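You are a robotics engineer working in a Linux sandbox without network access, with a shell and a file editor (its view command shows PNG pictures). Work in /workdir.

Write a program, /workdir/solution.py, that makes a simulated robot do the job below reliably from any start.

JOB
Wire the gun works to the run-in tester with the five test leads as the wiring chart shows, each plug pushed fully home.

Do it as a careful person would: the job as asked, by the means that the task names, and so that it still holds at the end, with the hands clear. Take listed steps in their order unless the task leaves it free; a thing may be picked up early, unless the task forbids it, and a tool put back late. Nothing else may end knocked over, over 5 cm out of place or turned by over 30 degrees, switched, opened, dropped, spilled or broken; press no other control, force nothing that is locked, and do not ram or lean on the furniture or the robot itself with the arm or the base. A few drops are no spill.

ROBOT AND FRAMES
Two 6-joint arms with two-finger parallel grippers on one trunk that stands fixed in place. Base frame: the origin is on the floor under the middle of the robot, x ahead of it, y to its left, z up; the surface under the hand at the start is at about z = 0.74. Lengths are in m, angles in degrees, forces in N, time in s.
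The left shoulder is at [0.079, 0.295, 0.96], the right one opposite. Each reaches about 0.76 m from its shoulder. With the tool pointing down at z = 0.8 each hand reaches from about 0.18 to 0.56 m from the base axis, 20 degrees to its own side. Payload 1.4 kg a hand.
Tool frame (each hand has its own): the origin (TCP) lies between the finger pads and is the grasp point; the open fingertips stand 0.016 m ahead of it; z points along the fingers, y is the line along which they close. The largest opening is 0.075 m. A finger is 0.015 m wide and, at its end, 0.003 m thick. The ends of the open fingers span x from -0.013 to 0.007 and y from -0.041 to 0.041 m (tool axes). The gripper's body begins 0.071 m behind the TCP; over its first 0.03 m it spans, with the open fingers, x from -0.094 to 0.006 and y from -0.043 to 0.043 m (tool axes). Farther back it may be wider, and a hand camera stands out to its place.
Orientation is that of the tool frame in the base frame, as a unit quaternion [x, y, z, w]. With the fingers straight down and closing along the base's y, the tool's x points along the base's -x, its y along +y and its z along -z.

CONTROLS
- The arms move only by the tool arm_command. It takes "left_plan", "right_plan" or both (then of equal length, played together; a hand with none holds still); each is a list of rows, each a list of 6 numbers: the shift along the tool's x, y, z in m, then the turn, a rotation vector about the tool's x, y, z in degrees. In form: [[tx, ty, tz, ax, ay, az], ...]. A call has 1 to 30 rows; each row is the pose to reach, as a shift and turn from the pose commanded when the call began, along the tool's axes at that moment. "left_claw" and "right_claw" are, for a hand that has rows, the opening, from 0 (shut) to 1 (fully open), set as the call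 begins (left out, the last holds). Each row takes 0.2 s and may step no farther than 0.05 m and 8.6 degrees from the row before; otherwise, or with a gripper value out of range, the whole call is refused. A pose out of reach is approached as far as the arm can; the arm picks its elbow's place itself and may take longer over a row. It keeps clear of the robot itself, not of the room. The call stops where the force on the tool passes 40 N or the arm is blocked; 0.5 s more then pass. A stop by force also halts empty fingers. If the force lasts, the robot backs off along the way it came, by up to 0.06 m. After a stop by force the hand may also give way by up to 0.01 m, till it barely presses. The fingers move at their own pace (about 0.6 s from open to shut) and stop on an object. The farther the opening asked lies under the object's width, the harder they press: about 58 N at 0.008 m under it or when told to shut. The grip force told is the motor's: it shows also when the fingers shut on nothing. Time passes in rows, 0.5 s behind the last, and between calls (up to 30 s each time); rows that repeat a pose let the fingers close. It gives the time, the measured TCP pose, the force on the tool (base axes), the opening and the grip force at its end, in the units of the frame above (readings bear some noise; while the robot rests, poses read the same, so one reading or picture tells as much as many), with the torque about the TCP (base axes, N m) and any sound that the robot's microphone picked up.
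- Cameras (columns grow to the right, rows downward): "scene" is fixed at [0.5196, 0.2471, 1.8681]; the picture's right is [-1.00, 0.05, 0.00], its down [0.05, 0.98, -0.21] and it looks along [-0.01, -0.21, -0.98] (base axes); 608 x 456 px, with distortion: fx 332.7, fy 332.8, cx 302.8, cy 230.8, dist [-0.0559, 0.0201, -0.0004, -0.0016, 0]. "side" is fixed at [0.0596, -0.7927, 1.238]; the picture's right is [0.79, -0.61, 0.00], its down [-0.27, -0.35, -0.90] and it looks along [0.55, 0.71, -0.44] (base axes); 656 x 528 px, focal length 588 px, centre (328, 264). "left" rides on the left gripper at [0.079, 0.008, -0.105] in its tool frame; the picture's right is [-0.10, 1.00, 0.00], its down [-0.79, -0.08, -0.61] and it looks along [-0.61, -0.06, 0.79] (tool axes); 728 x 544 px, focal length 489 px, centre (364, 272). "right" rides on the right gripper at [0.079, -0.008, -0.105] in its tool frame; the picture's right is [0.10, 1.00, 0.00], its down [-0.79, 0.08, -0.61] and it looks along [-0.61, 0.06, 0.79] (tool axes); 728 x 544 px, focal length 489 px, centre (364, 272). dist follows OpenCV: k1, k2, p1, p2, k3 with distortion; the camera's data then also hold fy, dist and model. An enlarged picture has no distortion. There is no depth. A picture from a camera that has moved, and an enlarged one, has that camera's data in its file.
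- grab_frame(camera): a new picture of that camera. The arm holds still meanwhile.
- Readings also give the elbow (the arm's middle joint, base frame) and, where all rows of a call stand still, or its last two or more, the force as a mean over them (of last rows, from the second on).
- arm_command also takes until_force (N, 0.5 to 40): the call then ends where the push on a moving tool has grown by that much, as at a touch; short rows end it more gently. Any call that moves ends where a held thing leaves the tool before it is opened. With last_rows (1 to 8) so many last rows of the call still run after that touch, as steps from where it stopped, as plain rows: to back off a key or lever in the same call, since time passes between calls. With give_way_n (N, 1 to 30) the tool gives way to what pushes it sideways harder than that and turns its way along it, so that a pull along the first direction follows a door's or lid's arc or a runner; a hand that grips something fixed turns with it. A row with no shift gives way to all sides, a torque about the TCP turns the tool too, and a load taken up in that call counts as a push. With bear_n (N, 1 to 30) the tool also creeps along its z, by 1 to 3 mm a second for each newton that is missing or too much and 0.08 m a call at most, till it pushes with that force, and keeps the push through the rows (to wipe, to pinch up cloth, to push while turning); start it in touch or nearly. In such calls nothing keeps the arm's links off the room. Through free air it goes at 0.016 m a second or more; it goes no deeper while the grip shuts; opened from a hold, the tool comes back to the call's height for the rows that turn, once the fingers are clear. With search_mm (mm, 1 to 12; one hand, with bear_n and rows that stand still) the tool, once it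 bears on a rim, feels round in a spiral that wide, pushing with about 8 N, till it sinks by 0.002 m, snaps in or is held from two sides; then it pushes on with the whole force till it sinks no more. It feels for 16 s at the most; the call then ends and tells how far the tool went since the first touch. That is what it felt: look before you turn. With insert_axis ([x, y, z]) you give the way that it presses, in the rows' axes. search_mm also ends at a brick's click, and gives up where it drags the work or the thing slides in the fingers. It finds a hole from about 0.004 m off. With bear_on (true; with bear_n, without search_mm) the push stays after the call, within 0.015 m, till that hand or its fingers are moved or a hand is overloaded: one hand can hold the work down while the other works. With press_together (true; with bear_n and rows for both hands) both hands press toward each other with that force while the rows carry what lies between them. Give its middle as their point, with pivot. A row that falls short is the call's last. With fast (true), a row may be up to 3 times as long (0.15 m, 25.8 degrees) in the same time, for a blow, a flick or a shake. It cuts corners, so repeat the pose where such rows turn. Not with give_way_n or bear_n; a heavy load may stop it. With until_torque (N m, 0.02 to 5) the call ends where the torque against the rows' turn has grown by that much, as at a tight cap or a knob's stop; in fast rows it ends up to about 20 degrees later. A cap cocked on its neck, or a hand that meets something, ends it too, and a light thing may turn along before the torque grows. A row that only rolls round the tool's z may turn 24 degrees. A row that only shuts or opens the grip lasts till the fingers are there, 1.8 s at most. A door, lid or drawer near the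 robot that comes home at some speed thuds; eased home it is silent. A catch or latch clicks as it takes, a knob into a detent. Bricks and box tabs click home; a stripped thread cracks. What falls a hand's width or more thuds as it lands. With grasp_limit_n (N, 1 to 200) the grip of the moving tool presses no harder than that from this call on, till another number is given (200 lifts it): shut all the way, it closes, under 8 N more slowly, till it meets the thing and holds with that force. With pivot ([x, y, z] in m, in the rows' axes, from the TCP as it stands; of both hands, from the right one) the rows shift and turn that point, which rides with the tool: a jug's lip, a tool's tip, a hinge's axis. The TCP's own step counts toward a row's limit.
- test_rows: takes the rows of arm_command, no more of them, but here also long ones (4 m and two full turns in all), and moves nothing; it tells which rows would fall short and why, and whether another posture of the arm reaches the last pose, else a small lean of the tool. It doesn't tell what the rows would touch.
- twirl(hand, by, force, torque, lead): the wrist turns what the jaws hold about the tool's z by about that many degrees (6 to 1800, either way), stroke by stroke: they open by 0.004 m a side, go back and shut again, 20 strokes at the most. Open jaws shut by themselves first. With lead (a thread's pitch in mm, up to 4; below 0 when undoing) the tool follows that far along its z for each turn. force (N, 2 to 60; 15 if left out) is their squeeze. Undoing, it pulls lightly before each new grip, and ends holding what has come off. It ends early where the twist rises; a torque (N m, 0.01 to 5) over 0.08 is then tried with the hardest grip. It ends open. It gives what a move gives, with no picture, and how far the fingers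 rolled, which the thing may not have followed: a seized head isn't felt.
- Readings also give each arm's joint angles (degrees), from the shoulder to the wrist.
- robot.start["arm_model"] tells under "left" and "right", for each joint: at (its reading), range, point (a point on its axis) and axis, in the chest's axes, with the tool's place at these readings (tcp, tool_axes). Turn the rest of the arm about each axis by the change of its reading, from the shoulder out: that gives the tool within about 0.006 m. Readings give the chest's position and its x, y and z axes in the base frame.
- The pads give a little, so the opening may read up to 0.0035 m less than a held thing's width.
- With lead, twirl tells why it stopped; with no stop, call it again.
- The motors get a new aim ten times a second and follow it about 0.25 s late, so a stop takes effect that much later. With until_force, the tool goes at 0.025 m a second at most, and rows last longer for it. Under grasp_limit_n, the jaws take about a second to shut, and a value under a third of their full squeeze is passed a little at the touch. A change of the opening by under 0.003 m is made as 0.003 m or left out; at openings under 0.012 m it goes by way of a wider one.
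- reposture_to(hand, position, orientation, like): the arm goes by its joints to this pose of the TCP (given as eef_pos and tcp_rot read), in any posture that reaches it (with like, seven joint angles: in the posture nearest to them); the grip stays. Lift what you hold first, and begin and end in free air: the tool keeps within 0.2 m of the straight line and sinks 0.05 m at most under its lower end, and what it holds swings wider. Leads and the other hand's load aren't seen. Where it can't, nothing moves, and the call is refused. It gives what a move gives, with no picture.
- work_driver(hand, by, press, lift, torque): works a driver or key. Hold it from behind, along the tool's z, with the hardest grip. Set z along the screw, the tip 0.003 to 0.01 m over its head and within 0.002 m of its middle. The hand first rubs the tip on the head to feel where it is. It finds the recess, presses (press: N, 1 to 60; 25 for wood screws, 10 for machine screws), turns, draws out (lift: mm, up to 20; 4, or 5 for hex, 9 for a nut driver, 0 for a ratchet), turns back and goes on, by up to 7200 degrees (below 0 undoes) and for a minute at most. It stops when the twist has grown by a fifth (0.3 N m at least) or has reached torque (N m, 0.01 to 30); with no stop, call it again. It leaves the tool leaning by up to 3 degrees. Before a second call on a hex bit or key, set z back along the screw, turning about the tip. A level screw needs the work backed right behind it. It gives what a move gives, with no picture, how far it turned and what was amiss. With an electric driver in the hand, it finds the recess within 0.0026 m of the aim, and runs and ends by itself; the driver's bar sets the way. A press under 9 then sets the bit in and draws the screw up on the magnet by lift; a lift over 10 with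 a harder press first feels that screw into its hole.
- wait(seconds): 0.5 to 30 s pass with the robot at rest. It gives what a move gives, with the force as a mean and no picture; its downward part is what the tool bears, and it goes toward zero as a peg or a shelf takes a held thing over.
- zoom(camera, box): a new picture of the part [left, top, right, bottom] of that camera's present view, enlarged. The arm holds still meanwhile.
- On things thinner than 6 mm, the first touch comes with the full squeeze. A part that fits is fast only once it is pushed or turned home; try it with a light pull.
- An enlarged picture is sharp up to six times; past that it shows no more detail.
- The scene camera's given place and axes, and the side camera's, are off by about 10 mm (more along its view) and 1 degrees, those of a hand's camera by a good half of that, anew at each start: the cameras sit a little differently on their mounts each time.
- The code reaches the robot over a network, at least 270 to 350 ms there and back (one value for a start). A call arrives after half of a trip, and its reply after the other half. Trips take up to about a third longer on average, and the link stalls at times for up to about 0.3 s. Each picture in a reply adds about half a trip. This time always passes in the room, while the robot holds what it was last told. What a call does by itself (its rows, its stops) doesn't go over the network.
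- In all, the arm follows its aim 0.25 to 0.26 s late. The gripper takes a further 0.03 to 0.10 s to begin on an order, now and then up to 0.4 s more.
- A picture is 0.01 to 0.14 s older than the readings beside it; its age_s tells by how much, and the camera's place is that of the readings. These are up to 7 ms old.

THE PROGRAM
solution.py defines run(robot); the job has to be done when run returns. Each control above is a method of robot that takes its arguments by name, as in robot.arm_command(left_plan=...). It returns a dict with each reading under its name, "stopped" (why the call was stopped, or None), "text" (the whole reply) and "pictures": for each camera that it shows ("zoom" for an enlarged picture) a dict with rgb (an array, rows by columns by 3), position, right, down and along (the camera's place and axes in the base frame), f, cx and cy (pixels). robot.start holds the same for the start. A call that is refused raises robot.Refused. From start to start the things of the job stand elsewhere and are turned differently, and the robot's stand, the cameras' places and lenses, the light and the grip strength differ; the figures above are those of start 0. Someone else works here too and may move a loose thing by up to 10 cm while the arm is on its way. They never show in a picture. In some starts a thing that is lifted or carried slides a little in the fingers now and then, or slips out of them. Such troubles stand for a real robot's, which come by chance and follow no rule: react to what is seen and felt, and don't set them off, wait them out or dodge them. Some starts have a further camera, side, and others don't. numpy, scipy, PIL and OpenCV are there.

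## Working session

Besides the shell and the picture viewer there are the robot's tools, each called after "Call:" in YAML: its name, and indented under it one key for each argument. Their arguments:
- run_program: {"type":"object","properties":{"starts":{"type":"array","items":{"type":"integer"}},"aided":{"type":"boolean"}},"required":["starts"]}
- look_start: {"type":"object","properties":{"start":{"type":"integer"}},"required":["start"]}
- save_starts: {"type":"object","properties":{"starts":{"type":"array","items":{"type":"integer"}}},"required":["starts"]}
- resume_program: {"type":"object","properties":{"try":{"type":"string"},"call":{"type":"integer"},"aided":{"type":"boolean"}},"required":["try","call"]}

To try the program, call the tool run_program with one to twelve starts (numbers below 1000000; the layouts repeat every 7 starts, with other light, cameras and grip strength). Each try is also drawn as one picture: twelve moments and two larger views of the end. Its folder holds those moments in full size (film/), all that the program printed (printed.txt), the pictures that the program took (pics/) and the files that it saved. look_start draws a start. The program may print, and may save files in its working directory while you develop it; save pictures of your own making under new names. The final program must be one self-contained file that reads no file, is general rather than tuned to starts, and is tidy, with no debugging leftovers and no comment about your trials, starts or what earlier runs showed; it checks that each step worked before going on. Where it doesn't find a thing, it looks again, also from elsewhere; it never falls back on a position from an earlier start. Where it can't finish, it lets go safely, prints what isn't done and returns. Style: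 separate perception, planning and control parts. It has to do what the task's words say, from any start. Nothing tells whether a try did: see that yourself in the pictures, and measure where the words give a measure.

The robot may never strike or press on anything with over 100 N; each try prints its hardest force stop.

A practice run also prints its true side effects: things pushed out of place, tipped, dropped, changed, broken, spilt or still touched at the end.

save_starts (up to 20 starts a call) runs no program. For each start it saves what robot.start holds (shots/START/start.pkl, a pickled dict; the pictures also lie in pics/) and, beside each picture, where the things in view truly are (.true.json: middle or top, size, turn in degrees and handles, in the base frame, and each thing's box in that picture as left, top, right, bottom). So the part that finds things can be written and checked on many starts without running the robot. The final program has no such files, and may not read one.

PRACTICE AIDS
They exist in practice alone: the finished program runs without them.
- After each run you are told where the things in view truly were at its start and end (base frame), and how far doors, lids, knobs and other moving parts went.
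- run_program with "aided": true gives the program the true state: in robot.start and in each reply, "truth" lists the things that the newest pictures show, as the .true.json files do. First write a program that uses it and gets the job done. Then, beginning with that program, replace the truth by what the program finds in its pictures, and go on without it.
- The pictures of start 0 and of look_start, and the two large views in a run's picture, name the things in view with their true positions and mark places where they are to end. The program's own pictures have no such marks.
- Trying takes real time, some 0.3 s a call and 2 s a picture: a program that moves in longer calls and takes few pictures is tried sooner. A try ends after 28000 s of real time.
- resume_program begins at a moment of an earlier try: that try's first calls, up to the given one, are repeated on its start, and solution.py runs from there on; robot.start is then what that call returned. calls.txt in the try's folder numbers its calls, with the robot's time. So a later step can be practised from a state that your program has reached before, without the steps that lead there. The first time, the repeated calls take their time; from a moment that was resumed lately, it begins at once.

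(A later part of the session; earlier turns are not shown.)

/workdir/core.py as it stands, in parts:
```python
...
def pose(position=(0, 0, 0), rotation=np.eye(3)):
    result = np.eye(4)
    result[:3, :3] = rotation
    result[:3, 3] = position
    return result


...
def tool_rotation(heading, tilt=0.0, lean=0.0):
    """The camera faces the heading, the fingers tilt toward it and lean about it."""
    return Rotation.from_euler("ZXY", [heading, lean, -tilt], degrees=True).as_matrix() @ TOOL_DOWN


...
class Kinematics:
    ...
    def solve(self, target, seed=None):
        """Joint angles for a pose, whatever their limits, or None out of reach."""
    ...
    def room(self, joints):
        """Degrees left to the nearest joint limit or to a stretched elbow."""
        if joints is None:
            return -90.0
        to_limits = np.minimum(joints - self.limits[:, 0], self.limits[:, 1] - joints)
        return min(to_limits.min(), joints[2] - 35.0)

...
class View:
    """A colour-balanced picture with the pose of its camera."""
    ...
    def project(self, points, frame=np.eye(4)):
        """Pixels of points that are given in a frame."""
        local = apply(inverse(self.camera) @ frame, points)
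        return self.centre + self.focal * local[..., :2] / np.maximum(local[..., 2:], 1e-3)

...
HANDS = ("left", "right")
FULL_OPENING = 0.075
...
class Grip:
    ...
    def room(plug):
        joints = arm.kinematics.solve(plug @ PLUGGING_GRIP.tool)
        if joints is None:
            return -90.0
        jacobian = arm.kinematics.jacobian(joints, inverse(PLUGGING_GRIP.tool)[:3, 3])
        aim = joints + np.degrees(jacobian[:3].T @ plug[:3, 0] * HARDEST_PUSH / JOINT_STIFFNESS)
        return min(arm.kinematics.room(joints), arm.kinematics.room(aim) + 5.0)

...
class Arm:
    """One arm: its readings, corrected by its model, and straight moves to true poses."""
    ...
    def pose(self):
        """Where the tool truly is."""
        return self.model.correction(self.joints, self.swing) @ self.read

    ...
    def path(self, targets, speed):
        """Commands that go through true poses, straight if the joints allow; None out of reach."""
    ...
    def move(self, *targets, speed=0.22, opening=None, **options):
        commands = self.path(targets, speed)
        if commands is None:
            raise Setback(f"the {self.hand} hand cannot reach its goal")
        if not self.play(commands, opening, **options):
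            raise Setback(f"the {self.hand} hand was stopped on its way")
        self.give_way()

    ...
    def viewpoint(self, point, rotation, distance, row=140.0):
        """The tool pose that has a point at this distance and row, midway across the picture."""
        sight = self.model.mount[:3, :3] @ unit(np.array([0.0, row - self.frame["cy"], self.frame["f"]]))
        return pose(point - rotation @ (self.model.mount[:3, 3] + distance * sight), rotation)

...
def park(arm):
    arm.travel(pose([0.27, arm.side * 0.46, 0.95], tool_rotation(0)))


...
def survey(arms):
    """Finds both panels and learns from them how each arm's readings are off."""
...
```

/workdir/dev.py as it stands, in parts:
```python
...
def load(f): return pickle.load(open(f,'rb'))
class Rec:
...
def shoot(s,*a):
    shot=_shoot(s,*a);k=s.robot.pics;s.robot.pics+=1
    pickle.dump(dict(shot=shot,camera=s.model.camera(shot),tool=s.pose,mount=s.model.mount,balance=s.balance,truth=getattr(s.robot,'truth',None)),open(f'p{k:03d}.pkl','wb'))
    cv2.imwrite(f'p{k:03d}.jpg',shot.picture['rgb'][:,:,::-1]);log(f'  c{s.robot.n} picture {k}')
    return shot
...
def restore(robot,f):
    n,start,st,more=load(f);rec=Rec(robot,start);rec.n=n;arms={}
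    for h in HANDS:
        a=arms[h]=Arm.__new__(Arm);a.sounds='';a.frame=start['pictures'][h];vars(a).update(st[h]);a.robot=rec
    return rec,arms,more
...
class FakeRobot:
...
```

```bash
cd /workdir && cat src/i_survey.py src/j_skills.py
```

```text
# =============================================================================
# Control: getting to know the bench
# =============================================================================

OWN_PANEL = {"left": "tester", "right": "gun works"}
OWN_VIEWS = ((0, 25, 0, 0.22), (0, 5, 0, 0.25), (50, 20, 0, 0.26), (50, 35, -20, 0.26), (0, 38, -20, 0.25),
             (-30, 30, 25, 0.27), (-65, 35, 0, 0.30), (-55, 15, 0, 0.27))
ACROSS_VIEWS = ((-45, 25, -5, 0.29), (-25, 30, -15, 0.26), (0, 30, -35, 0.25), (15, 10, -30, 0.27))


class Unfinished(Exception):
    """A step that cannot be carried through."""


def park(arm):
    arm.travel(pose([0.27, arm.side * 0.46, 0.95], tool_rotation(0)))


def discover_panel(arm, kind):
    for x, y in ((0.40, 0.13), (0.33, 0.13), (0.40, 0.0), (0.40, 0.26), (0.40, -0.1), (0.30, 0.0)):
        arm.move(pose([x, arm.side * y, 0.93], tool_rotation(0, 25)), opening=FULL_OPENING)
        shot = arm.shoot()
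        arm.balance = colour_balance(shot.picture["rgb"])
        panel = locate_panel(arm.view(shot), kind)
        if panel is not None:
            return level(panel)
    raise Unfinished(f"the {kind} was not found")


def tour_panels(arm, panels):
    """Pictures of both panels from many postures, with the panels as the camera saw them."""
    shots, sightings = [], []
    for kind in sorted(panels, key=lambda kind: kind != OWN_PANEL[arm.hand]):
        for heading, tilt, lean, distance in OWN_VIEWS if kind == OWN_PANEL[arm.hand] else ACROSS_VIEWS:
            rotation = panels[kind][:3, :3] @ tool_rotation(arm.side * heading, tilt, arm.side * lean)
            target = arm.viewpoint(panels[kind][:3, 3], rotation, distance, row=130)
            if arm.path([target], 0.22):
                arm.move(target)
                shots.append((arm.shoot(), kind))
    arm.balance = np.median([colour_balance(shot.picture["rgb"]) for shot, _ in shots], axis=0)
    for shot, kind in shots:
        view = arm.view(shot)
        panel = sight_panel(view, kind, panels[kind])
        if panel is not None:
            sightings.append((shot, kind, inverse(view.camera) @ panel))
    fingers = np.percentile([shot.picture["rgb"] for shot, _ in shots], 85, axis=0)
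    fingertips = find_fingertips(View(dict(shots[0][0].picture, rgb=fingers), np.eye(4), 1.0))
    if len(sightings) < 5 or fingertips is None:
        raise Unfinished(f"the {arm.hand} camera could not be set against the panels")
    return sightings, (shots[0][0], fingertips)


def survey(arms):
    """Finds both panels and learns from them how each arm's readings are off."""
    panels, sightings, fingertips = {}, [], []
    park(arms["left"])
    for hand in ("right", "left"):
        panels[OWN_PANEL[hand]] = discover_panel(arms[hand], OWN_PANEL[hand])
        if hand == "right":
            park(arms[hand])
    for hand in HANDS:
        seen, tips = tour_panels(arms[hand], panels)
        sightings += seen
        fingertips.append(tips)
        park(arms[hand])
    calibrate({hand: arm.model for hand, arm in arms.items()}, panels, sightings, fingertips)
    return panels


SCAN_POSES = ((0.26, 0.42, 0.94, 0, -10, 0.075), (0.37, 0.48, 0.97, 0, 0, 0.0),     # x, y, z, heading,
              (0.45, 0.40, 0.96, 0, 8, 0.075), (0.38, 0.16, 0.97, 0, 0, 0.0),       # tilt, opening
              (0.28, 0.10, 0.94, 0, -10, 0.075))
SEARCH_POSES = ((0.40, 0.03, 0.89, -15, 12, 0.075), (0.41, 0.19, 0.89, 15, 12, 0.075),
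                (0.50, 0.30, 0.92, -40, 0, 0.075), (0.33, 0.30, 0.90, -60, -10, 0.075))


def scan(arm, bench, poses):
    """Looks over the arm's half of the bench from these poses."""
    for x, y, z, heading, tilt, opening in poses:
        target = pose([x, arm.side * y, z], tool_rotation(arm.side * heading, tilt))
        if arm.kinematics.reaches(target):
            arm.travel(target, opening=opening)
            bench.absorb(arm.look())
    if poses is SCAN_POSES:
        bench.outline_top()
    bench.scanned.add((arm.hand, poses))

# =============================================================================
# Control: handling a plug
# =============================================================================

FLAT_GAPS = (0.0105, 0.0145)        # the fingers' opening on a plug's sides
EDGE_GAPS = (0.0105, 0.0190)        # and on one that lies rolled onto an edge
FIRST_PUSH = 8.0
PUSHES = (15.0, 18.0, 21.0, HARDEST_PUSH)
SNAG_FORCE = 14.0
PIN_TIP = pose(PIN_LENGTH * X)
AIM_OFFSETS = ((0, 0), (0, 0), (0, 0.0015), (0.0015, 0), (-0.0015, 0), (0, -0.0015))


def note(*words):
    pass


def sight_plug(arm, bench, colour, plug):
    """The lying plug's pose from a new look, which shows whether it is still there."""
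    middle = apply(plug, PLUG_MIDDLE)
    places = bench.places(PLUG_RADIUS)
    row, column = np.rint((middle[:2] - PLACES[0, 0]) / CELL).astype(int)
    nearby = places[max(row - 35, 0):row + 36, max(column - 35, 0):column + 36]
    for _, seen in distinct_plugs(find_plugs(bench.screen(arm.look()), colour, nearby), 0.5):
        if np.linalg.norm(apply(seen, PLUG_MIDDLE) - middle) < 0.025:
            return seen
    raise Setback(f"the {colour} plug is no longer where it was")


def zoom_on_plug(arm, colour, guesses, doubt):
    """A plug's pose, close to one of the guesses, from an enlarged picture."""
    camera = View(arm.frame, arm.pose @ arm.model.mount, 1.0)
    extent = np.ptp(camera.project(PLUG_BODY, guesses[0]), axis=0).max()
    view = arm.look(apply(guesses[0], PLUG_MIDDLE), max(1.35 * extent + 70, 170))
    seen, agreeing = max((fit_plug([view], colour, guess, doubt) for guess in guesses), key=lambda fit: fit[1])
    note("zoom", round(agreeing, 2), pose_error(inverse(guesses[0]) @ seen, np.eye(4)))
    if agreeing < 0.22:
        raise Setback(f"the {colour} plug cannot be made out")
    return seen


def locate_socket(arm, bench, colour, kind):
    """A socket's pose as the hand's camera sees it now; None where its panel cannot be made out."""
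    known, view, fits = bench.panels[kind], arm.look(), []
    for y, z in product((0.0, -0.004, 0.004), repeat=2):
        fits.append(fit_panel(view, kind, known @ pose([0, y, z]), 0.004, 0.02))
        if fits[-1][1] > 110:
            break
    panel, agreeing = max(fits, key=lambda fit: fit[1])
    note("panel", agreeing, pose_error(panel, known))
    return panel @ inverse(known) @ bench.socket(colour, kind) if agreeing > 45 else None


def measure_gap(arm, bench, colour, kind):
    """How far a plug stands out from its socket; None where the camera sees no plug there."""
    socket = locate_socket(arm, bench, colour, kind)
    if socket is None:
        socket = bench.socket(colour, kind)
    return plug_gap(arm.look(apply(socket, PLUG_MIDDLE), 200), colour, socket)


class Handling:
    """One hand's work on one plug.

    While the plug is held, `hold` is its pose in the tool's frame, leaving out its `roll` about the pin.
    """

    def __init__(self, arm, bench, colour):
        self.arm, self.bench, self.colour = arm, bench, colour
        self.hold = self.origin = None
        self.roll, self.carried = 0.0, False

    @property
    def plug(self):
        return self.arm.pose @ self.hold

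    def tool(self, plug):
        """The tool's pose that has the held plug at this pose."""
        return plug @ inverse(self.hold)

    def holds_plug(self):
        least, most = EDGE_GAPS if abs(self.roll) > 15 else FLAT_GAPS
        return least < self.arm.gap < most

    def check_hold(self):
        if not self.holds_plug():
            raise Setback(f"the {self.colour} plug is not properly between the fingers")

    def take(self, plug, grip):
        """Comes down on a lying plug, looking again on the way, and shuts the fingers on it."""
        arm = self.arm
        arm.travel(shifted(level(plug) @ grip.tool, HOVER * Z), opening=0.05)
        plug = sight_plug(arm, self.bench, self.colour, plug)
        if not can_take(self.bench, arm, plug, grip, 0.002):
            raise Setback(f"the {self.colour} plug has moved out of reach")
        arm.move(shifted(level(plug) @ grip.tool, 0.025 * Z), opening=GRASP_OPENING)
        plug = zoom_on_plug(arm, self.colour, [rolled(plug, roll) for roll in (0, 22, -22, 45)],
                            (0.004, 0.004, 0.002, 0.15, 0.03, 0.05))
        arm.steer(shifted(level(plug) @ grip.tool, 0.007 * Z))
        arm.settle(level(plug) @ grip.tool, 0.0022)
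        if grip is PLUGGING_GRIP:
            plug = zoom_on_plug(arm, self.colour, [plug], (0.002, 0.002, 0.001, 0.1, 0.02, 0.03))
            arm.settle(level(plug) @ grip.tool, 0.0028)
        self.origin = level(plug)
        self.grasp(plug, grip)

    def pinch(self, stretch, grip):
        """Comes down on a stretch of the lead and shuts the fingers on it, their tips on the bench."""
        arm = self.arm
        arm.travel(shifted(stretch @ grip.tool, HOVER * Z), opening=0.05)
        self.bench.forget()
        self.bench.absorb(arm.look())
        points = PLACES[self.bench.lead(self.colour)]
        seen = lead_stretch(points, apply(stretch, PLUG_MIDDLE)[:2], self.bench.height) if len(points) else None
        if seen is None:
            raise Setback(f"the {self.colour} lead is no longer where it was")
        stretch = shifted(stretch, apply(seen, PLUG_MIDDLE) - apply(stretch, PLUG_MIDDLE))
        arm.move(shifted(stretch @ grip.tool, 0.02 * Z), opening=0.022)
        arm.steer(shifted(stretch @ grip.tool, 0.005 * Z))
        arm.steer(shifted(stretch @ grip.tool, -0.003 * Z))
        arm.set_fingers(0.0)
        self.hold, self.origin = inverse(grip.tool), stretch

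    def grasp(self, plug, grip):
        """Shuts the fingers, which centre the plug and, unless they meet its edges, square it."""
        self.arm.set_fingers(0.0)
        off = pose_error(inverse(self.arm.pose @ inverse(grip.tool)) @ plug, np.eye(4))
        note("grasp", off)
        self.hold = inverse(grip.tool) @ small_pose(off * [1, 0, 1, 0, 1, 0])
        self.roll = np.degrees(off[3])
        self.check_hold()

    def drag(self, poses):
        """Lifts the plug a little and draws it through these poses, unless its lead gets caught."""
        self.arm.move(shifted(self.arm.pose, DRAG_RISE * Z), *map(self.tool, poses), speed=0.2, until_force=SNAG_FORCE)

    def put_down(self):
        """Lays the plug on the bench below and leaves it there."""
        lying = level(self.plug)
        lying[2, 3] = self.origin[2, 3] + 0.001
        self.arm.move(self.tool(shifted(lying, 0.015 * Z)))
        self.arm.steer(self.tool(lying))
        self.arm.settle(self.tool(lying), 0.003, 1)
        self.let_go(HOVER * Z)
        return lying

    def let_go(self, way):
        self.hold = None
        self.arm.set_fingers(GRASP_OPENING)
        self.arm.move(shifted(self.arm.pose, way))

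    def plug_in(self, kind):
        """Carries the plug round to its socket, guides the pin in and pushes it home."""
        arm = self.arm
        home, _ = plugging_pose(arm, self.bench.socket(self.colour, kind))
        self.measure_hold()
        self.carried = True
        arm.travel(self.tool(shifted(home @ pose(-0.06 * X), 0.012 * Z)))
        self.check_hold()
        arm.move(self.tool(shifted(home @ pose(-0.036 * X), 0.006 * Z)))
        home = self.measure_home(kind, home)
        for offset in AIM_OFFSETS:
            self.approach(home, 0.015)
            self.check_hold()
            home = self.measure_home(kind, home)
            self.measure_hold()
            if self.enter(kind, shifted(home, [0, *offset])):
                self.bench.seated.add((self.colour, kind))
                return self.press_home(home)
        raise Setback(f"the {self.colour} plug would not go into the {kind}")

    def measure_hold(self):
        """Looks how the plug sits in the fingers."""
        rolls, roll_doubt = ((0.0,), 0.01) if self.arm.gap < FLAT_GAPS[1] else ((self.roll, 25, 45, -25), 0.1)
        seen = zoom_on_plug(self.arm, self.colour, [rolled(self.plug, roll) for roll in rolls],
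                            (0.001, 0.0005, 0.001, roll_doubt, 0.02, 0.01))
        self.roll = np.degrees(pose_error(inverse(self.plug) @ seen, np.eye(4))[3])
        self.hold = inverse(self.arm.pose) @ rolled(seen, -self.roll)

    def measure_home(self, kind, home):
        """The plug's place in its socket, corrected by what the hand's camera sees now."""
        socket = locate_socket(self.arm, self.bench, self.colour, kind)
        return home if socket is None else pose(socket[:3, 3], home[:3, :3])

    def tip_error(self, home):
        """Where the pin's tip is from the socket's mouth, and how it is turned."""
        return pose_error(self.plug @ PIN_TIP, home)

    def approach(self, home, distance):
        """Steps to this distance from the socket; gives how far aside the tip then is.

        The tip keeps to the camera's line of sight, along which a wrong distance does no harm.
        """
        axis, sight = home[:3, 0], home[:3, 3] - (self.arm.pose @ self.arm.model.mount)[:3, 3]
        sight /= sight @ axis
        self.arm.steer(self.tool(shifted(home, -distance * (sight if distance > 0 else axis)) @ inverse(PIN_TIP)))
        error = self.tip_error(home)[:3]
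        note("tip", self.tip_error(home))
        return np.linalg.norm(error - (error @ axis) * sight)

    def enter(self, kind, home):
        """Puts the pin into its socket and tries it with a light push; True where it went in.

        The joints stick in very short steps, so a poor approach is begun again, not corrected.
        """
        arm, axis = self.arm, home[:3, 0]
        for runs_left in (3, 2, 1, 0):
            self.approach(home, 0.009)
            if self.approach(home, 0.003) < 0.0013 or not runs_left:
                break
            self.approach(home, 0.022)
            self.approach(home, 0.015)
        self.approach(home, -0.003)
        arm.sounds = ""
        self.press(home, FIRST_PUSH, 0.008)
        if "snap" in arm.sounds:
            return True
        self.check_hold()
        self.measure_hold()
        error = self.tip_error(self.measure_home(kind, home))
        note("entered", error)
        if error[:3] @ axis > 0.003:
            return True
        arm.move(shifted(arm.pose, -0.022 * axis))
        return False

    def press(self, home, force, advance=0.0):
        self.arm.press(apply(self.hold, PIN_LENGTH / 2 * X), home[:3, 0], force, advance)
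        note("pressed", force, self.arm.sounds, self.tip_error(home))

    def press_home(self, home):
        """Pushes harder and harder until the plug snaps in, and lets go; tells whether it snapped."""
        self.origin = None
        for force in PUSHES:
            if "snap" not in self.arm.sounds:
                self.press(home, force, 0.003 * (force == PUSHES[0]))
        self.let_go(0.05 * Z - 0.025 * home[:3, 0])
        return "snap" in self.arm.sounds

    def push_again(self, kind, gap):
        """Takes hold of a plug that stands out of its socket and pushes it home."""
        arm = self.arm
        home, _ = plugging_pose(arm, self.bench.socket(self.colour, kind))
        arm.travel(shifted(home @ pose(-(gap + 0.02) * X) @ PLUGGING_GRIP.tool, 0.035 * Z), opening=GRASP_OPENING)
        home = self.measure_home(kind, home)
        plug = home @ pose(-gap * X)
        arm.steer(shifted(plug @ PLUGGING_GRIP.tool, 0.012 * Z - 0.008 * X))
        arm.settle(plug @ PLUGGING_GRIP.tool, 0.002)
        self.grasp(rolled(plug, 45), PLUGGING_GRIP)
        arm.sounds = ""
        self.press_home(home)

    def give_up(self):
        """Lays down a plug that is still held, a carried one where it was taken from."""
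        arm = self.arm
        held = self.hold is not None and self.origin is not None
        if held and self.carried and arm.gap > FLAT_GAPS[0]:
            arm.move(self.tool(self.plug @ pose(-0.03 * X)))
            arm.travel(self.tool(shifted(self.origin, DRAG_RISE * Z)))
            self.put_down()
        elif held and not self.carried and self.plug[2, 3] > self.origin[2, 3] + 0.008:
            self.put_down()
        else:
            self.let_go(0.04 * Z - (0.02 * X if self.carried or self.origin is None else 0.0))
```

```bash
cd /workdir && ls shots/0 shots/0/pics runs | head -60; ls runs/020_start3 | head -30; ls runs/020_start3 | wc -l; cat sheet.py; cat shots/0/pics/000_scene.true.json | head -c 2500
```

```text
runs:
002_start0
003_start0
004_start0
005_start0
005_start3
005_start8
006_start0
006_start1
006_start2
006_start3
006_start4
006_start5
006_start6
007_start0
008_start0
009_start0
010_start0
010_start2
010_start3
011_start0
012_start0
013_start0
014_start0
015_start0
016_start0
016_start1
016_start2
016_start3
016_start4
016_start5
016_start6
017_start0
017_start1
017_start2
017_start3
017_start4
017_start5
017_start6
018_start0
019_start0
019_start1
019_start2
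019_start3
019_start4
019_start5
019_start6
020_start0
020_start1
020_start2
020_start3
020_start4
020_start5
020_start6
021_start1
022_start1
023_start1
024_start1
025_start1
026_start1
calls.txt
film
film.png
log.txt
map0077drag.png
map0092plug.png
map0133drag.png
map0149plug.png
map0198drag.png
map0213plug.png
map0265drag.png
map0280plug.png
map0340drag.png
map0366drag.png
map0380plug.png
map0422drag.png
map0439plug.png
map0488drag.png
map0504plug.png
map0556plug.png
map0606drag.png
map0631plug.png
map0681pull.png
map0707pull.png
map0730drag.png
map0745plug.png
p000.jpg
p000.pkl
p001.jpg
p001.pkl
608
import sys,cv2,numpy as np
# usage: sheet.py cols width files...
cols=int(sys.argv[1]);w=int(sys.argv[2]);h=int(w*544/728)
ims=[]
for f in sys.argv[3:]:
    im=cv2.imread(f);s=min(w/im.shape[1],h/im.shape[0]);im=cv2.resize(im,None,fx=s,fy=s,interpolation=cv2.INTER_AREA)
    c=np.zeros((h,w,3),np.uint8);c[:im.shape[0],:im.shape[1]]=im[:h,:w]
    cv2.putText(c,f.split('/')[-1][:-4],(3,14),0,.5,(0,255,255),1);ims.append(c)
while len(ims)%cols:ims.append(ims[0]*0)
cv2.imwrite('/workdir/tmp/a.png',np.vstack([np.hstack(ims[i:i+cols]) for i in range(0,len(ims),cols)]))
{"time_s": 0.0, "things": [{"name": "brown test lead", "centre": [0.541, -0.326, 0.743], "corners": [[0.648, -0.31, 0.742], [0.413, -0.301, 0.747], [0.413, -0.349, 0.747], [0.642, -0.352, 0.742]], "top_z": 0.747, "box": [260, 125, 326, 144]}, {"name": "brown plug", "centre": [0.388, -0.349, 0.747], "size": [0.014, 0.014, 0.054], "yaw": 36.0, "tilt": 90, "foot_top_z": [0.74, 0.754], "box": [326, 123, 340, 128]}, {"name": "brown plug", "centre": [0.388, -0.301, 0.747], "size": [0.014, 0.014, 0.054], "yaw": 40.0, "tilt": 90, "foot_top_z": [0.74, 0.754], "box": [326, 136, 341, 141]}, {"name": "blue test lead", "centre":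 [0.532, 0.314, 0.749], "corners": [[0.641, 0.306, 0.745], [0.639, 0.343, 0.745], [0.402, 0.321, 0.747], [0.413, 0.274, 0.747]], "top_z": 0.759, "box": [265, 300, 339, 328]}, {"name": "blue plug", "centre": [0.389, 0.269, 0.747], "size": [0.014, 0.014, 0.054], "yaw": 49.0, "tilt": 90, "foot_top_z": [0.74, 0.754]}, {"name": "blue plug", "centre": [0.378, 0.316, 0.747], "size": [0.014, 0.014, 0.054], "yaw": 11.0, "tilt": 90, "foot_top_z": [0.74, 0.754], "box": [338, 310, 354, 316]}, {"name": "green test lead", "centre": [0.62, 0.291, 0.743], "corners": [[0.728, 0.296, 0.742], [0.496, 0.329, 0.747], [0.49, 0.282, 0.747], [0.718, 0.255, 0.742]], "top_z": 0.747, "box": [239, 294, 311, 319]}, {"name": "green plug", "centre": [0.465, 0.284, 0.747], "size": [0.014, 0.014, 0.054], "yaw": 59.0, "tilt": 90, "foot_top_z": [0.74, 0.754], "box": [314, 301, 328, 306]}, {"name": "green plug", "centre": [0.471, 0.332, 0.747], "size": [0.014, 0.014, 0.054], "yaw": 52.0, "tilt": 90, "foot_top_z": [0.74, 0.754], "box": [310, 316, 327, 321]}, {"name": "red test lead", "centre": [0.546, -0.43, 0.743], "corners": [[0.652, -0.423, 0.742], [0.422, -0.391, 0.747], [0.417, -0.439, 0.747], [0.65, -0.458, 0.742]], "top_z": 0.747, "box": [259, 98, 323, 117]}, {"name": "red plug", "centre": [0.392, -0.436, 0.747], "size": [0.014, 0.014, 0.054], "yaw": -27.0, "tilt": 90, "foot_top_z": [0.74, 0.754], "box": [323, 103, 337, 108]}, {"name": "red plug", "centre": [0.397, -0.388, 0.747], "size": [0.014, 0.014, 0.054], "yaw": -69.0, "tilt": 90, "foot_top_z": [0.74, 0.754], "box": [322, 114, 337, 119]}, {"name": "yellow test lead", "centre": [0.63, 0.448, 0.743], "corners": [[0.737, 0.433, 0.742], [0.733, 0.474, 0.742], [0.502, 0.465, 0.747], [0.505, 0.417, 0.747]], "top_z": 0.747, "box": [235, 346, 310, 371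]}, {"name": "yellow plug", "centre": [0.48, 0.416, 0.747], "size": [0.014, 0
```

```bash
cd /workdir && python3 sheet.py 4 360 runs/020_start3/p00{0,1,2,3,4,5,6,7}.jpg runs/020_start3/p01{4,5,6,7}.jpg; python3 -c "
import json
for s in range(7):
    t=json.load(open(f'shots/{s}/pics/000_scene.true.json'))
    for th in t['things']:
        if 'chart' in th['name'] or 'lead' not in th['name'] and 'plug' not in th['name']: 
            if s==0 or 'chart' in th['name']: print(s,th)
"
```

```text
0 {'name': 'wiring chart', 'centre': [0.692, 0.004, 0.907], 'size': [0.42, 0.12, 0.335], 'yaw': -89.0, 'tilt': 0, 'foot_top_z': [0.74, 1.075], 'box': [218, 120, 271, 286]}
6 {'name': 'wiring chart', 'centre': [0.678, 0.004, 0.907], 'size': [0.42, 0.12, 0.335], 'yaw': -95.0, 'tilt': 0, 'foot_top_z': [0.74, 1.075], 'box': [178, 99, 407, 182]}
```

View /workdir/tmp/a.png

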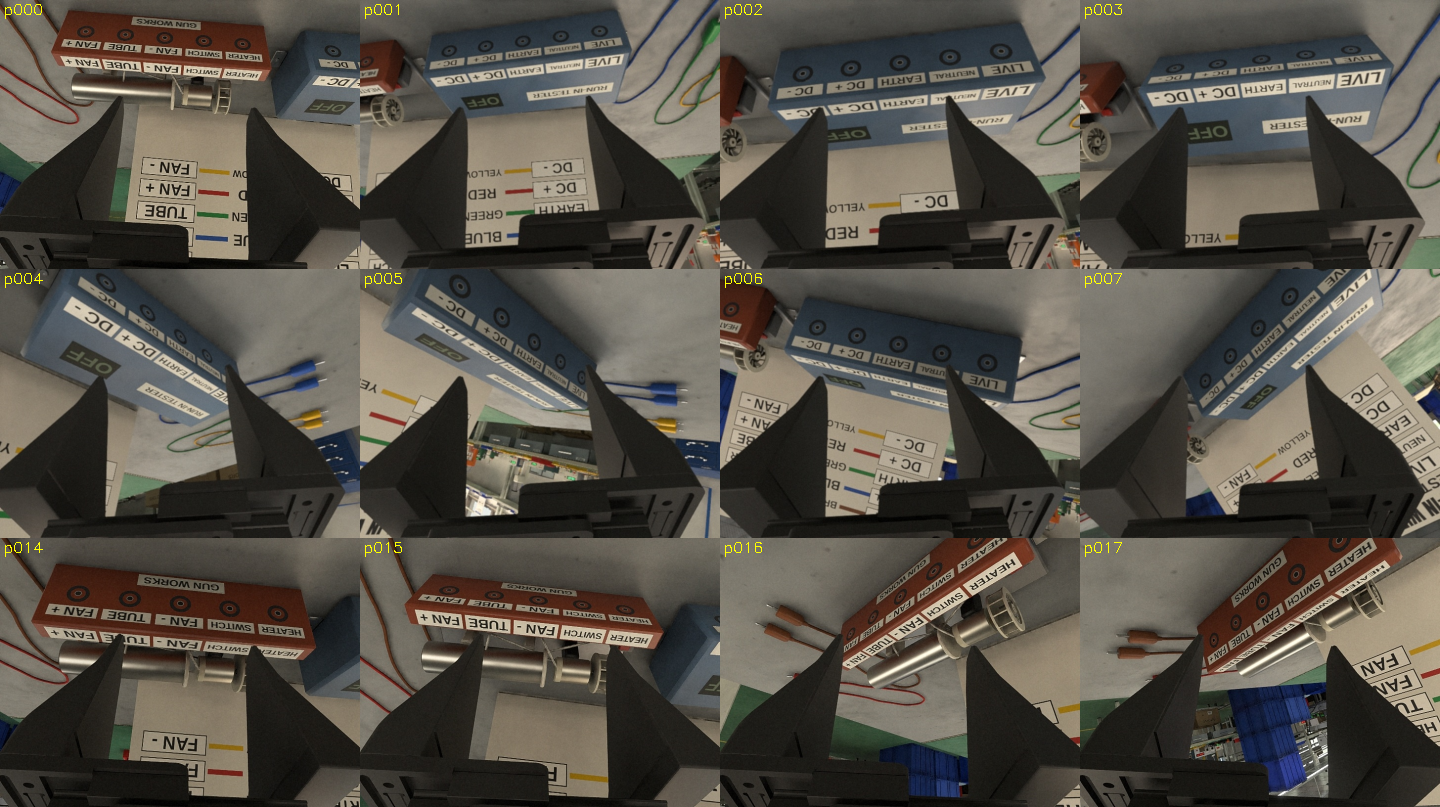

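```bash
cd /workdir && export OMP_NUM_THREADS=1 && cat > tmp/ch0.py <<'E'
import sys;sys.path.insert(0,'/workdir')
from dev import *
for st in (0,6):
    rec,arms,m=restore(FakeRobot(),f'runs/020_start{st}/survey.state')
    for h in HANDS:
        a=arms[h]
        for x,y,z,hd,t in [(0.42,0.1,1.0,-10,65),(0.40,0.1,1.0,-10,70),(0.42,0.05,1.0,0,70),(0.45,0.12,1.02,-15,72),(0.45,0.05,1.05,-5,65),(0.45,0.0,1.05,0,65),(0.38,0.05,1.08,-10,55),(0.48,0.05,1.05,-10,70),(0.48,0.1,1.1,-15,60)]:
            T=pose([x,a.side*y,z],tool_rotation(a.side*hd,t));j=a.kinematics.solve(T)
            v=View(a.frame,T@a.model.mount,1.0)
            print(st,h,(x,y,z,hd,t),round(a.kinematics.room(j)),v.project(np.array([[0.66,0.2,0.83],[0.66,-0.2,0.83],[0.72,0.2,1.02],[0.72,-0.2,1.02]])).round().astype(int).tolist())
        break
E
python3 tmp/ch0.py
```

```text
0 left (0.42, 0.1, 1.0, -10, 65) 46 [[599, -113], [49, 0], [578, 198], [144, 227]]
0 left (0.4, 0.1, 1.0, -10, 70) 38 [[603, -149], [48, -36], [573, 164], [151, 193]]
0 left (0.42, 0.05, 1.0, 0, 70) 43 [[613, -149], [-20, -66], [567, 164], [105, 206]]
0 left (0.45, 0.12, 1.02, -15, 72) 43 [[638, -285], [3, -95], [594, 132], [132, 163]]
0 left (0.45, 0.05, 1.05, -5, 65) 54 [[673, -253], [4, -117], [621, 129], [120, 177]]
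0 left (0.45, 0.0, 1.05, 0, 65) 45 [[720, -241], [26, -142], [649, 126], [137, 175]]
0 left (0.38, 0.05, 1.08, -10, 55) 52 [[640, -123], [154, -8], [629, 159], [210, 205]]
0 left (0.48, 0.05, 1.05, -10, 70) 61 [[800, -432], [-18, -185], [686, 91], [130, 145]]
0 left (0.48, 0.1, 1.1, -15, 60) 58 [[653, -384], [24, -125], [631, 75], [128, 150]]
6 left (0.42, 0.1, 1.0, -10, 65) 46 [[575, -89], [42, 8], [557, 209], [134, 230]]
6 left (0.4, 0.1, 1.0, -10, 70) 38 [[580, -124], [42, -27], [553, 175], [142, 197]]
6 left (0.42, 0.05, 1.0, 0, 70) 43 [[589, -124], [-26, -55], [548, 175], [96, 210]]
6 left (0.45, 0.12, 1.02, -15, 72) 43 [[607, -248], [-3, -84], [572, 146], [124, 168]]
6 left (0.45, 0.05, 1.05, -5, 65) 54 [[645, -220], [-2, -104], [598, 143], [111, 181]]
6 left (0.45, 0.0, 1.05, 0, 65) 45 [[691, -209], [19, -127], [627, 141], [127, 180]]
6 left (0.38, 0.05, 1.08, -10, 55) 52 [[619, -102], [146, 0], [609, 171], [200, 209]]
6 left (0.48, 0.05, 1.05, -10, 70) 61 [[756, -380], [-23, -169], [658, 109], [120, 151]]
6 left (0.48, 0.1, 1.1, -15, 60) 58 [[623, -343], [19, -113], [606, 92], [119, 155]]
```

```bash
cd /workdir && export OMP_NUM_THREADS=1 && cat > tmp/ch0.py <<'E'
import sys;sys.path.insert(0,'/workdir')
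from dev import *
for st in (0,6):
    rec,arms,m=restore(FakeRobot(),f'runs/020_start{st}/survey.state')
    for h in HANDS:
        a=arms[h]
        for hd,t,d in product((0,-15),(45,55,65),(0.42,0.48)):
            T=a.viewpoint(np.array([0.69,0,0.92]),tool_rotation(a.side*hd,t),d,125);j=a.kinematics.solve(T)
            v=View(a.frame,T@a.model.mount,1.0)
            print(st,h,(hd,t,d),T[:3,3].round(3),round(a.kinematics.room(j)),v.project(np.array([[0.66,0.2,0.83],[0.66,-0.2,0.83],[0.72,0.2,1.02],[0.72,-0.2,1.02]])).round().astype(int).tolist())
        break
E
python3 tmp/ch0.py
cat > solution.py <<'E'
import sys;sys.path.insert(0,"/workdir")
from dev import *
def run(robot):
    rec=Rec(robot);arms={h:Arm(rec,h) for h in HANDS}
    park(arms['right']);a=arms['left']
    for hd,t,d,y in ((-15,50,0.44,0),(-15,60,0.44,0),(-5,55,0.40,0),(-15,55,0.34,0.09),(-20,55,0.34,-0.09)):
        T=a.viewpoint(np.array([0.69,y,0.92]),tool_rotation(a.side*hd,t),d,125)
        if a.path([T],0.22):
            a.move(T,opening=FULL_OPENING);a.shoot()
E
```

```text
0 left (0, 45, 0.42) [0.43  0.015 1.071] 30 [[616, -31], [109, 28], [615, 231], [150, 269]]
0 left (0, 45, 0.48) [0.375 0.018 1.095] 23 [[582, -10], [141, 40], [583, 218], [175, 252]]
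0 left (0, 55, 0.42) [0.408 0.015 1.023] 49 [[626, -38], [97, 24], [605, 227], [159, 264]]
0 left (0, 55, 0.48) [0.35  0.018 1.038] 44 [[589, -15], [132, 37], [576, 215], [182, 248]]
0 left (0, 65, 0.42) [0.394 0.015 0.973] 40 [[637, -40], [86, 24], [597, 221], [167, 256]]
0 left (0, 65, 0.48) [0.334 0.018 0.977] 34 [[597, -16], [123, 38], [570, 210], [188, 242]]
0 left (-15, 45, 0.42) [0.443 0.082 1.071] 43 [[626, -84], [142, 63], [647, 216], [190, 274]]
0 left (-15, 45, 0.48) [0.391 0.098 1.095] 38 [[586, -53], [167, 70], [608, 204], [209, 258]]
0 left (-15, 55, 0.42) [0.421 0.087 1.023] 62 [[640, -82], [132, 51], [636, 225], [197, 261]]
0 left (-15, 55, 0.48) [0.366 0.105 1.038] 56 [[596, -49], [159, 60], [600, 212], [214, 247]]
0 left (-15, 65, 0.42) [0.408 0.091 0.973] 39 [[654, -71], [122, 40], [625, 229], [201, 245]]
0 left (-15, 65, 0.48) [0.351 0.109 0.977] 30 [[606, -39], [151, 51], [592, 216], [218, 233]]
6 left (0, 45, 0.42) [0.439 0.002 1.074] 22 [[617, -27], [109, 24], [613, 234], [148, 266]]
6 left (0, 45, 0.48) [0.384 0.005 1.098] 20 [[583, -6], [142, 37], [582, 221], [173, 249]]
6 left (0, 55, 0.42) [0.416 0.002 1.028] 49 [[627, -34], [98, 20], [603, 231], [157, 261]]
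6 left (0, 55, 0.48) [0.358 0.005 1.043] 44 [[591, -11], [133, 34], [575, 218], [180, 246]]
6 left (0, 65, 0.42) [0.401 0.002 0.979] 40 [[638, -36], [86, 20], [595, 224], [165, 253]]
6 left (0, 65, 0.48) [0.341 0.005 0.983] 34 [[599, -13], [124, 34], [568, 212], [187, 239]]
6 left (-15, 45, 0.42) [0.448 0.067 1.074] 42 [[628, -80], [142, 60], [645, 220], [188, 272]]
6 left (-15, 45, 0.48) [0.396 0.084 1.098] 37 [[588, -49], [167, 67], [606, 207], [207, 256]]
6 left (-15, 55, 0.42) [0.426 0.073 1.028] 66 [[642, -77], [133, 47], [634, 229], [195, 259]]
6 left (-15, 55, 0.48) [0.37  0.091 1.043] 59 [[598, -45], [160, 57], [598, 215], [212, 245]]
6 left (-15, 65, 0.42) [0.412 0.077 0.979] 43 [[655, -66], [122, 37], [623, 232], [200, 243]]
6 left (-15, 65, 0.48) [0.355 0.095 0.983] 34 [[607, -35], [152, 48], [590, 219], [216, 231]]
```

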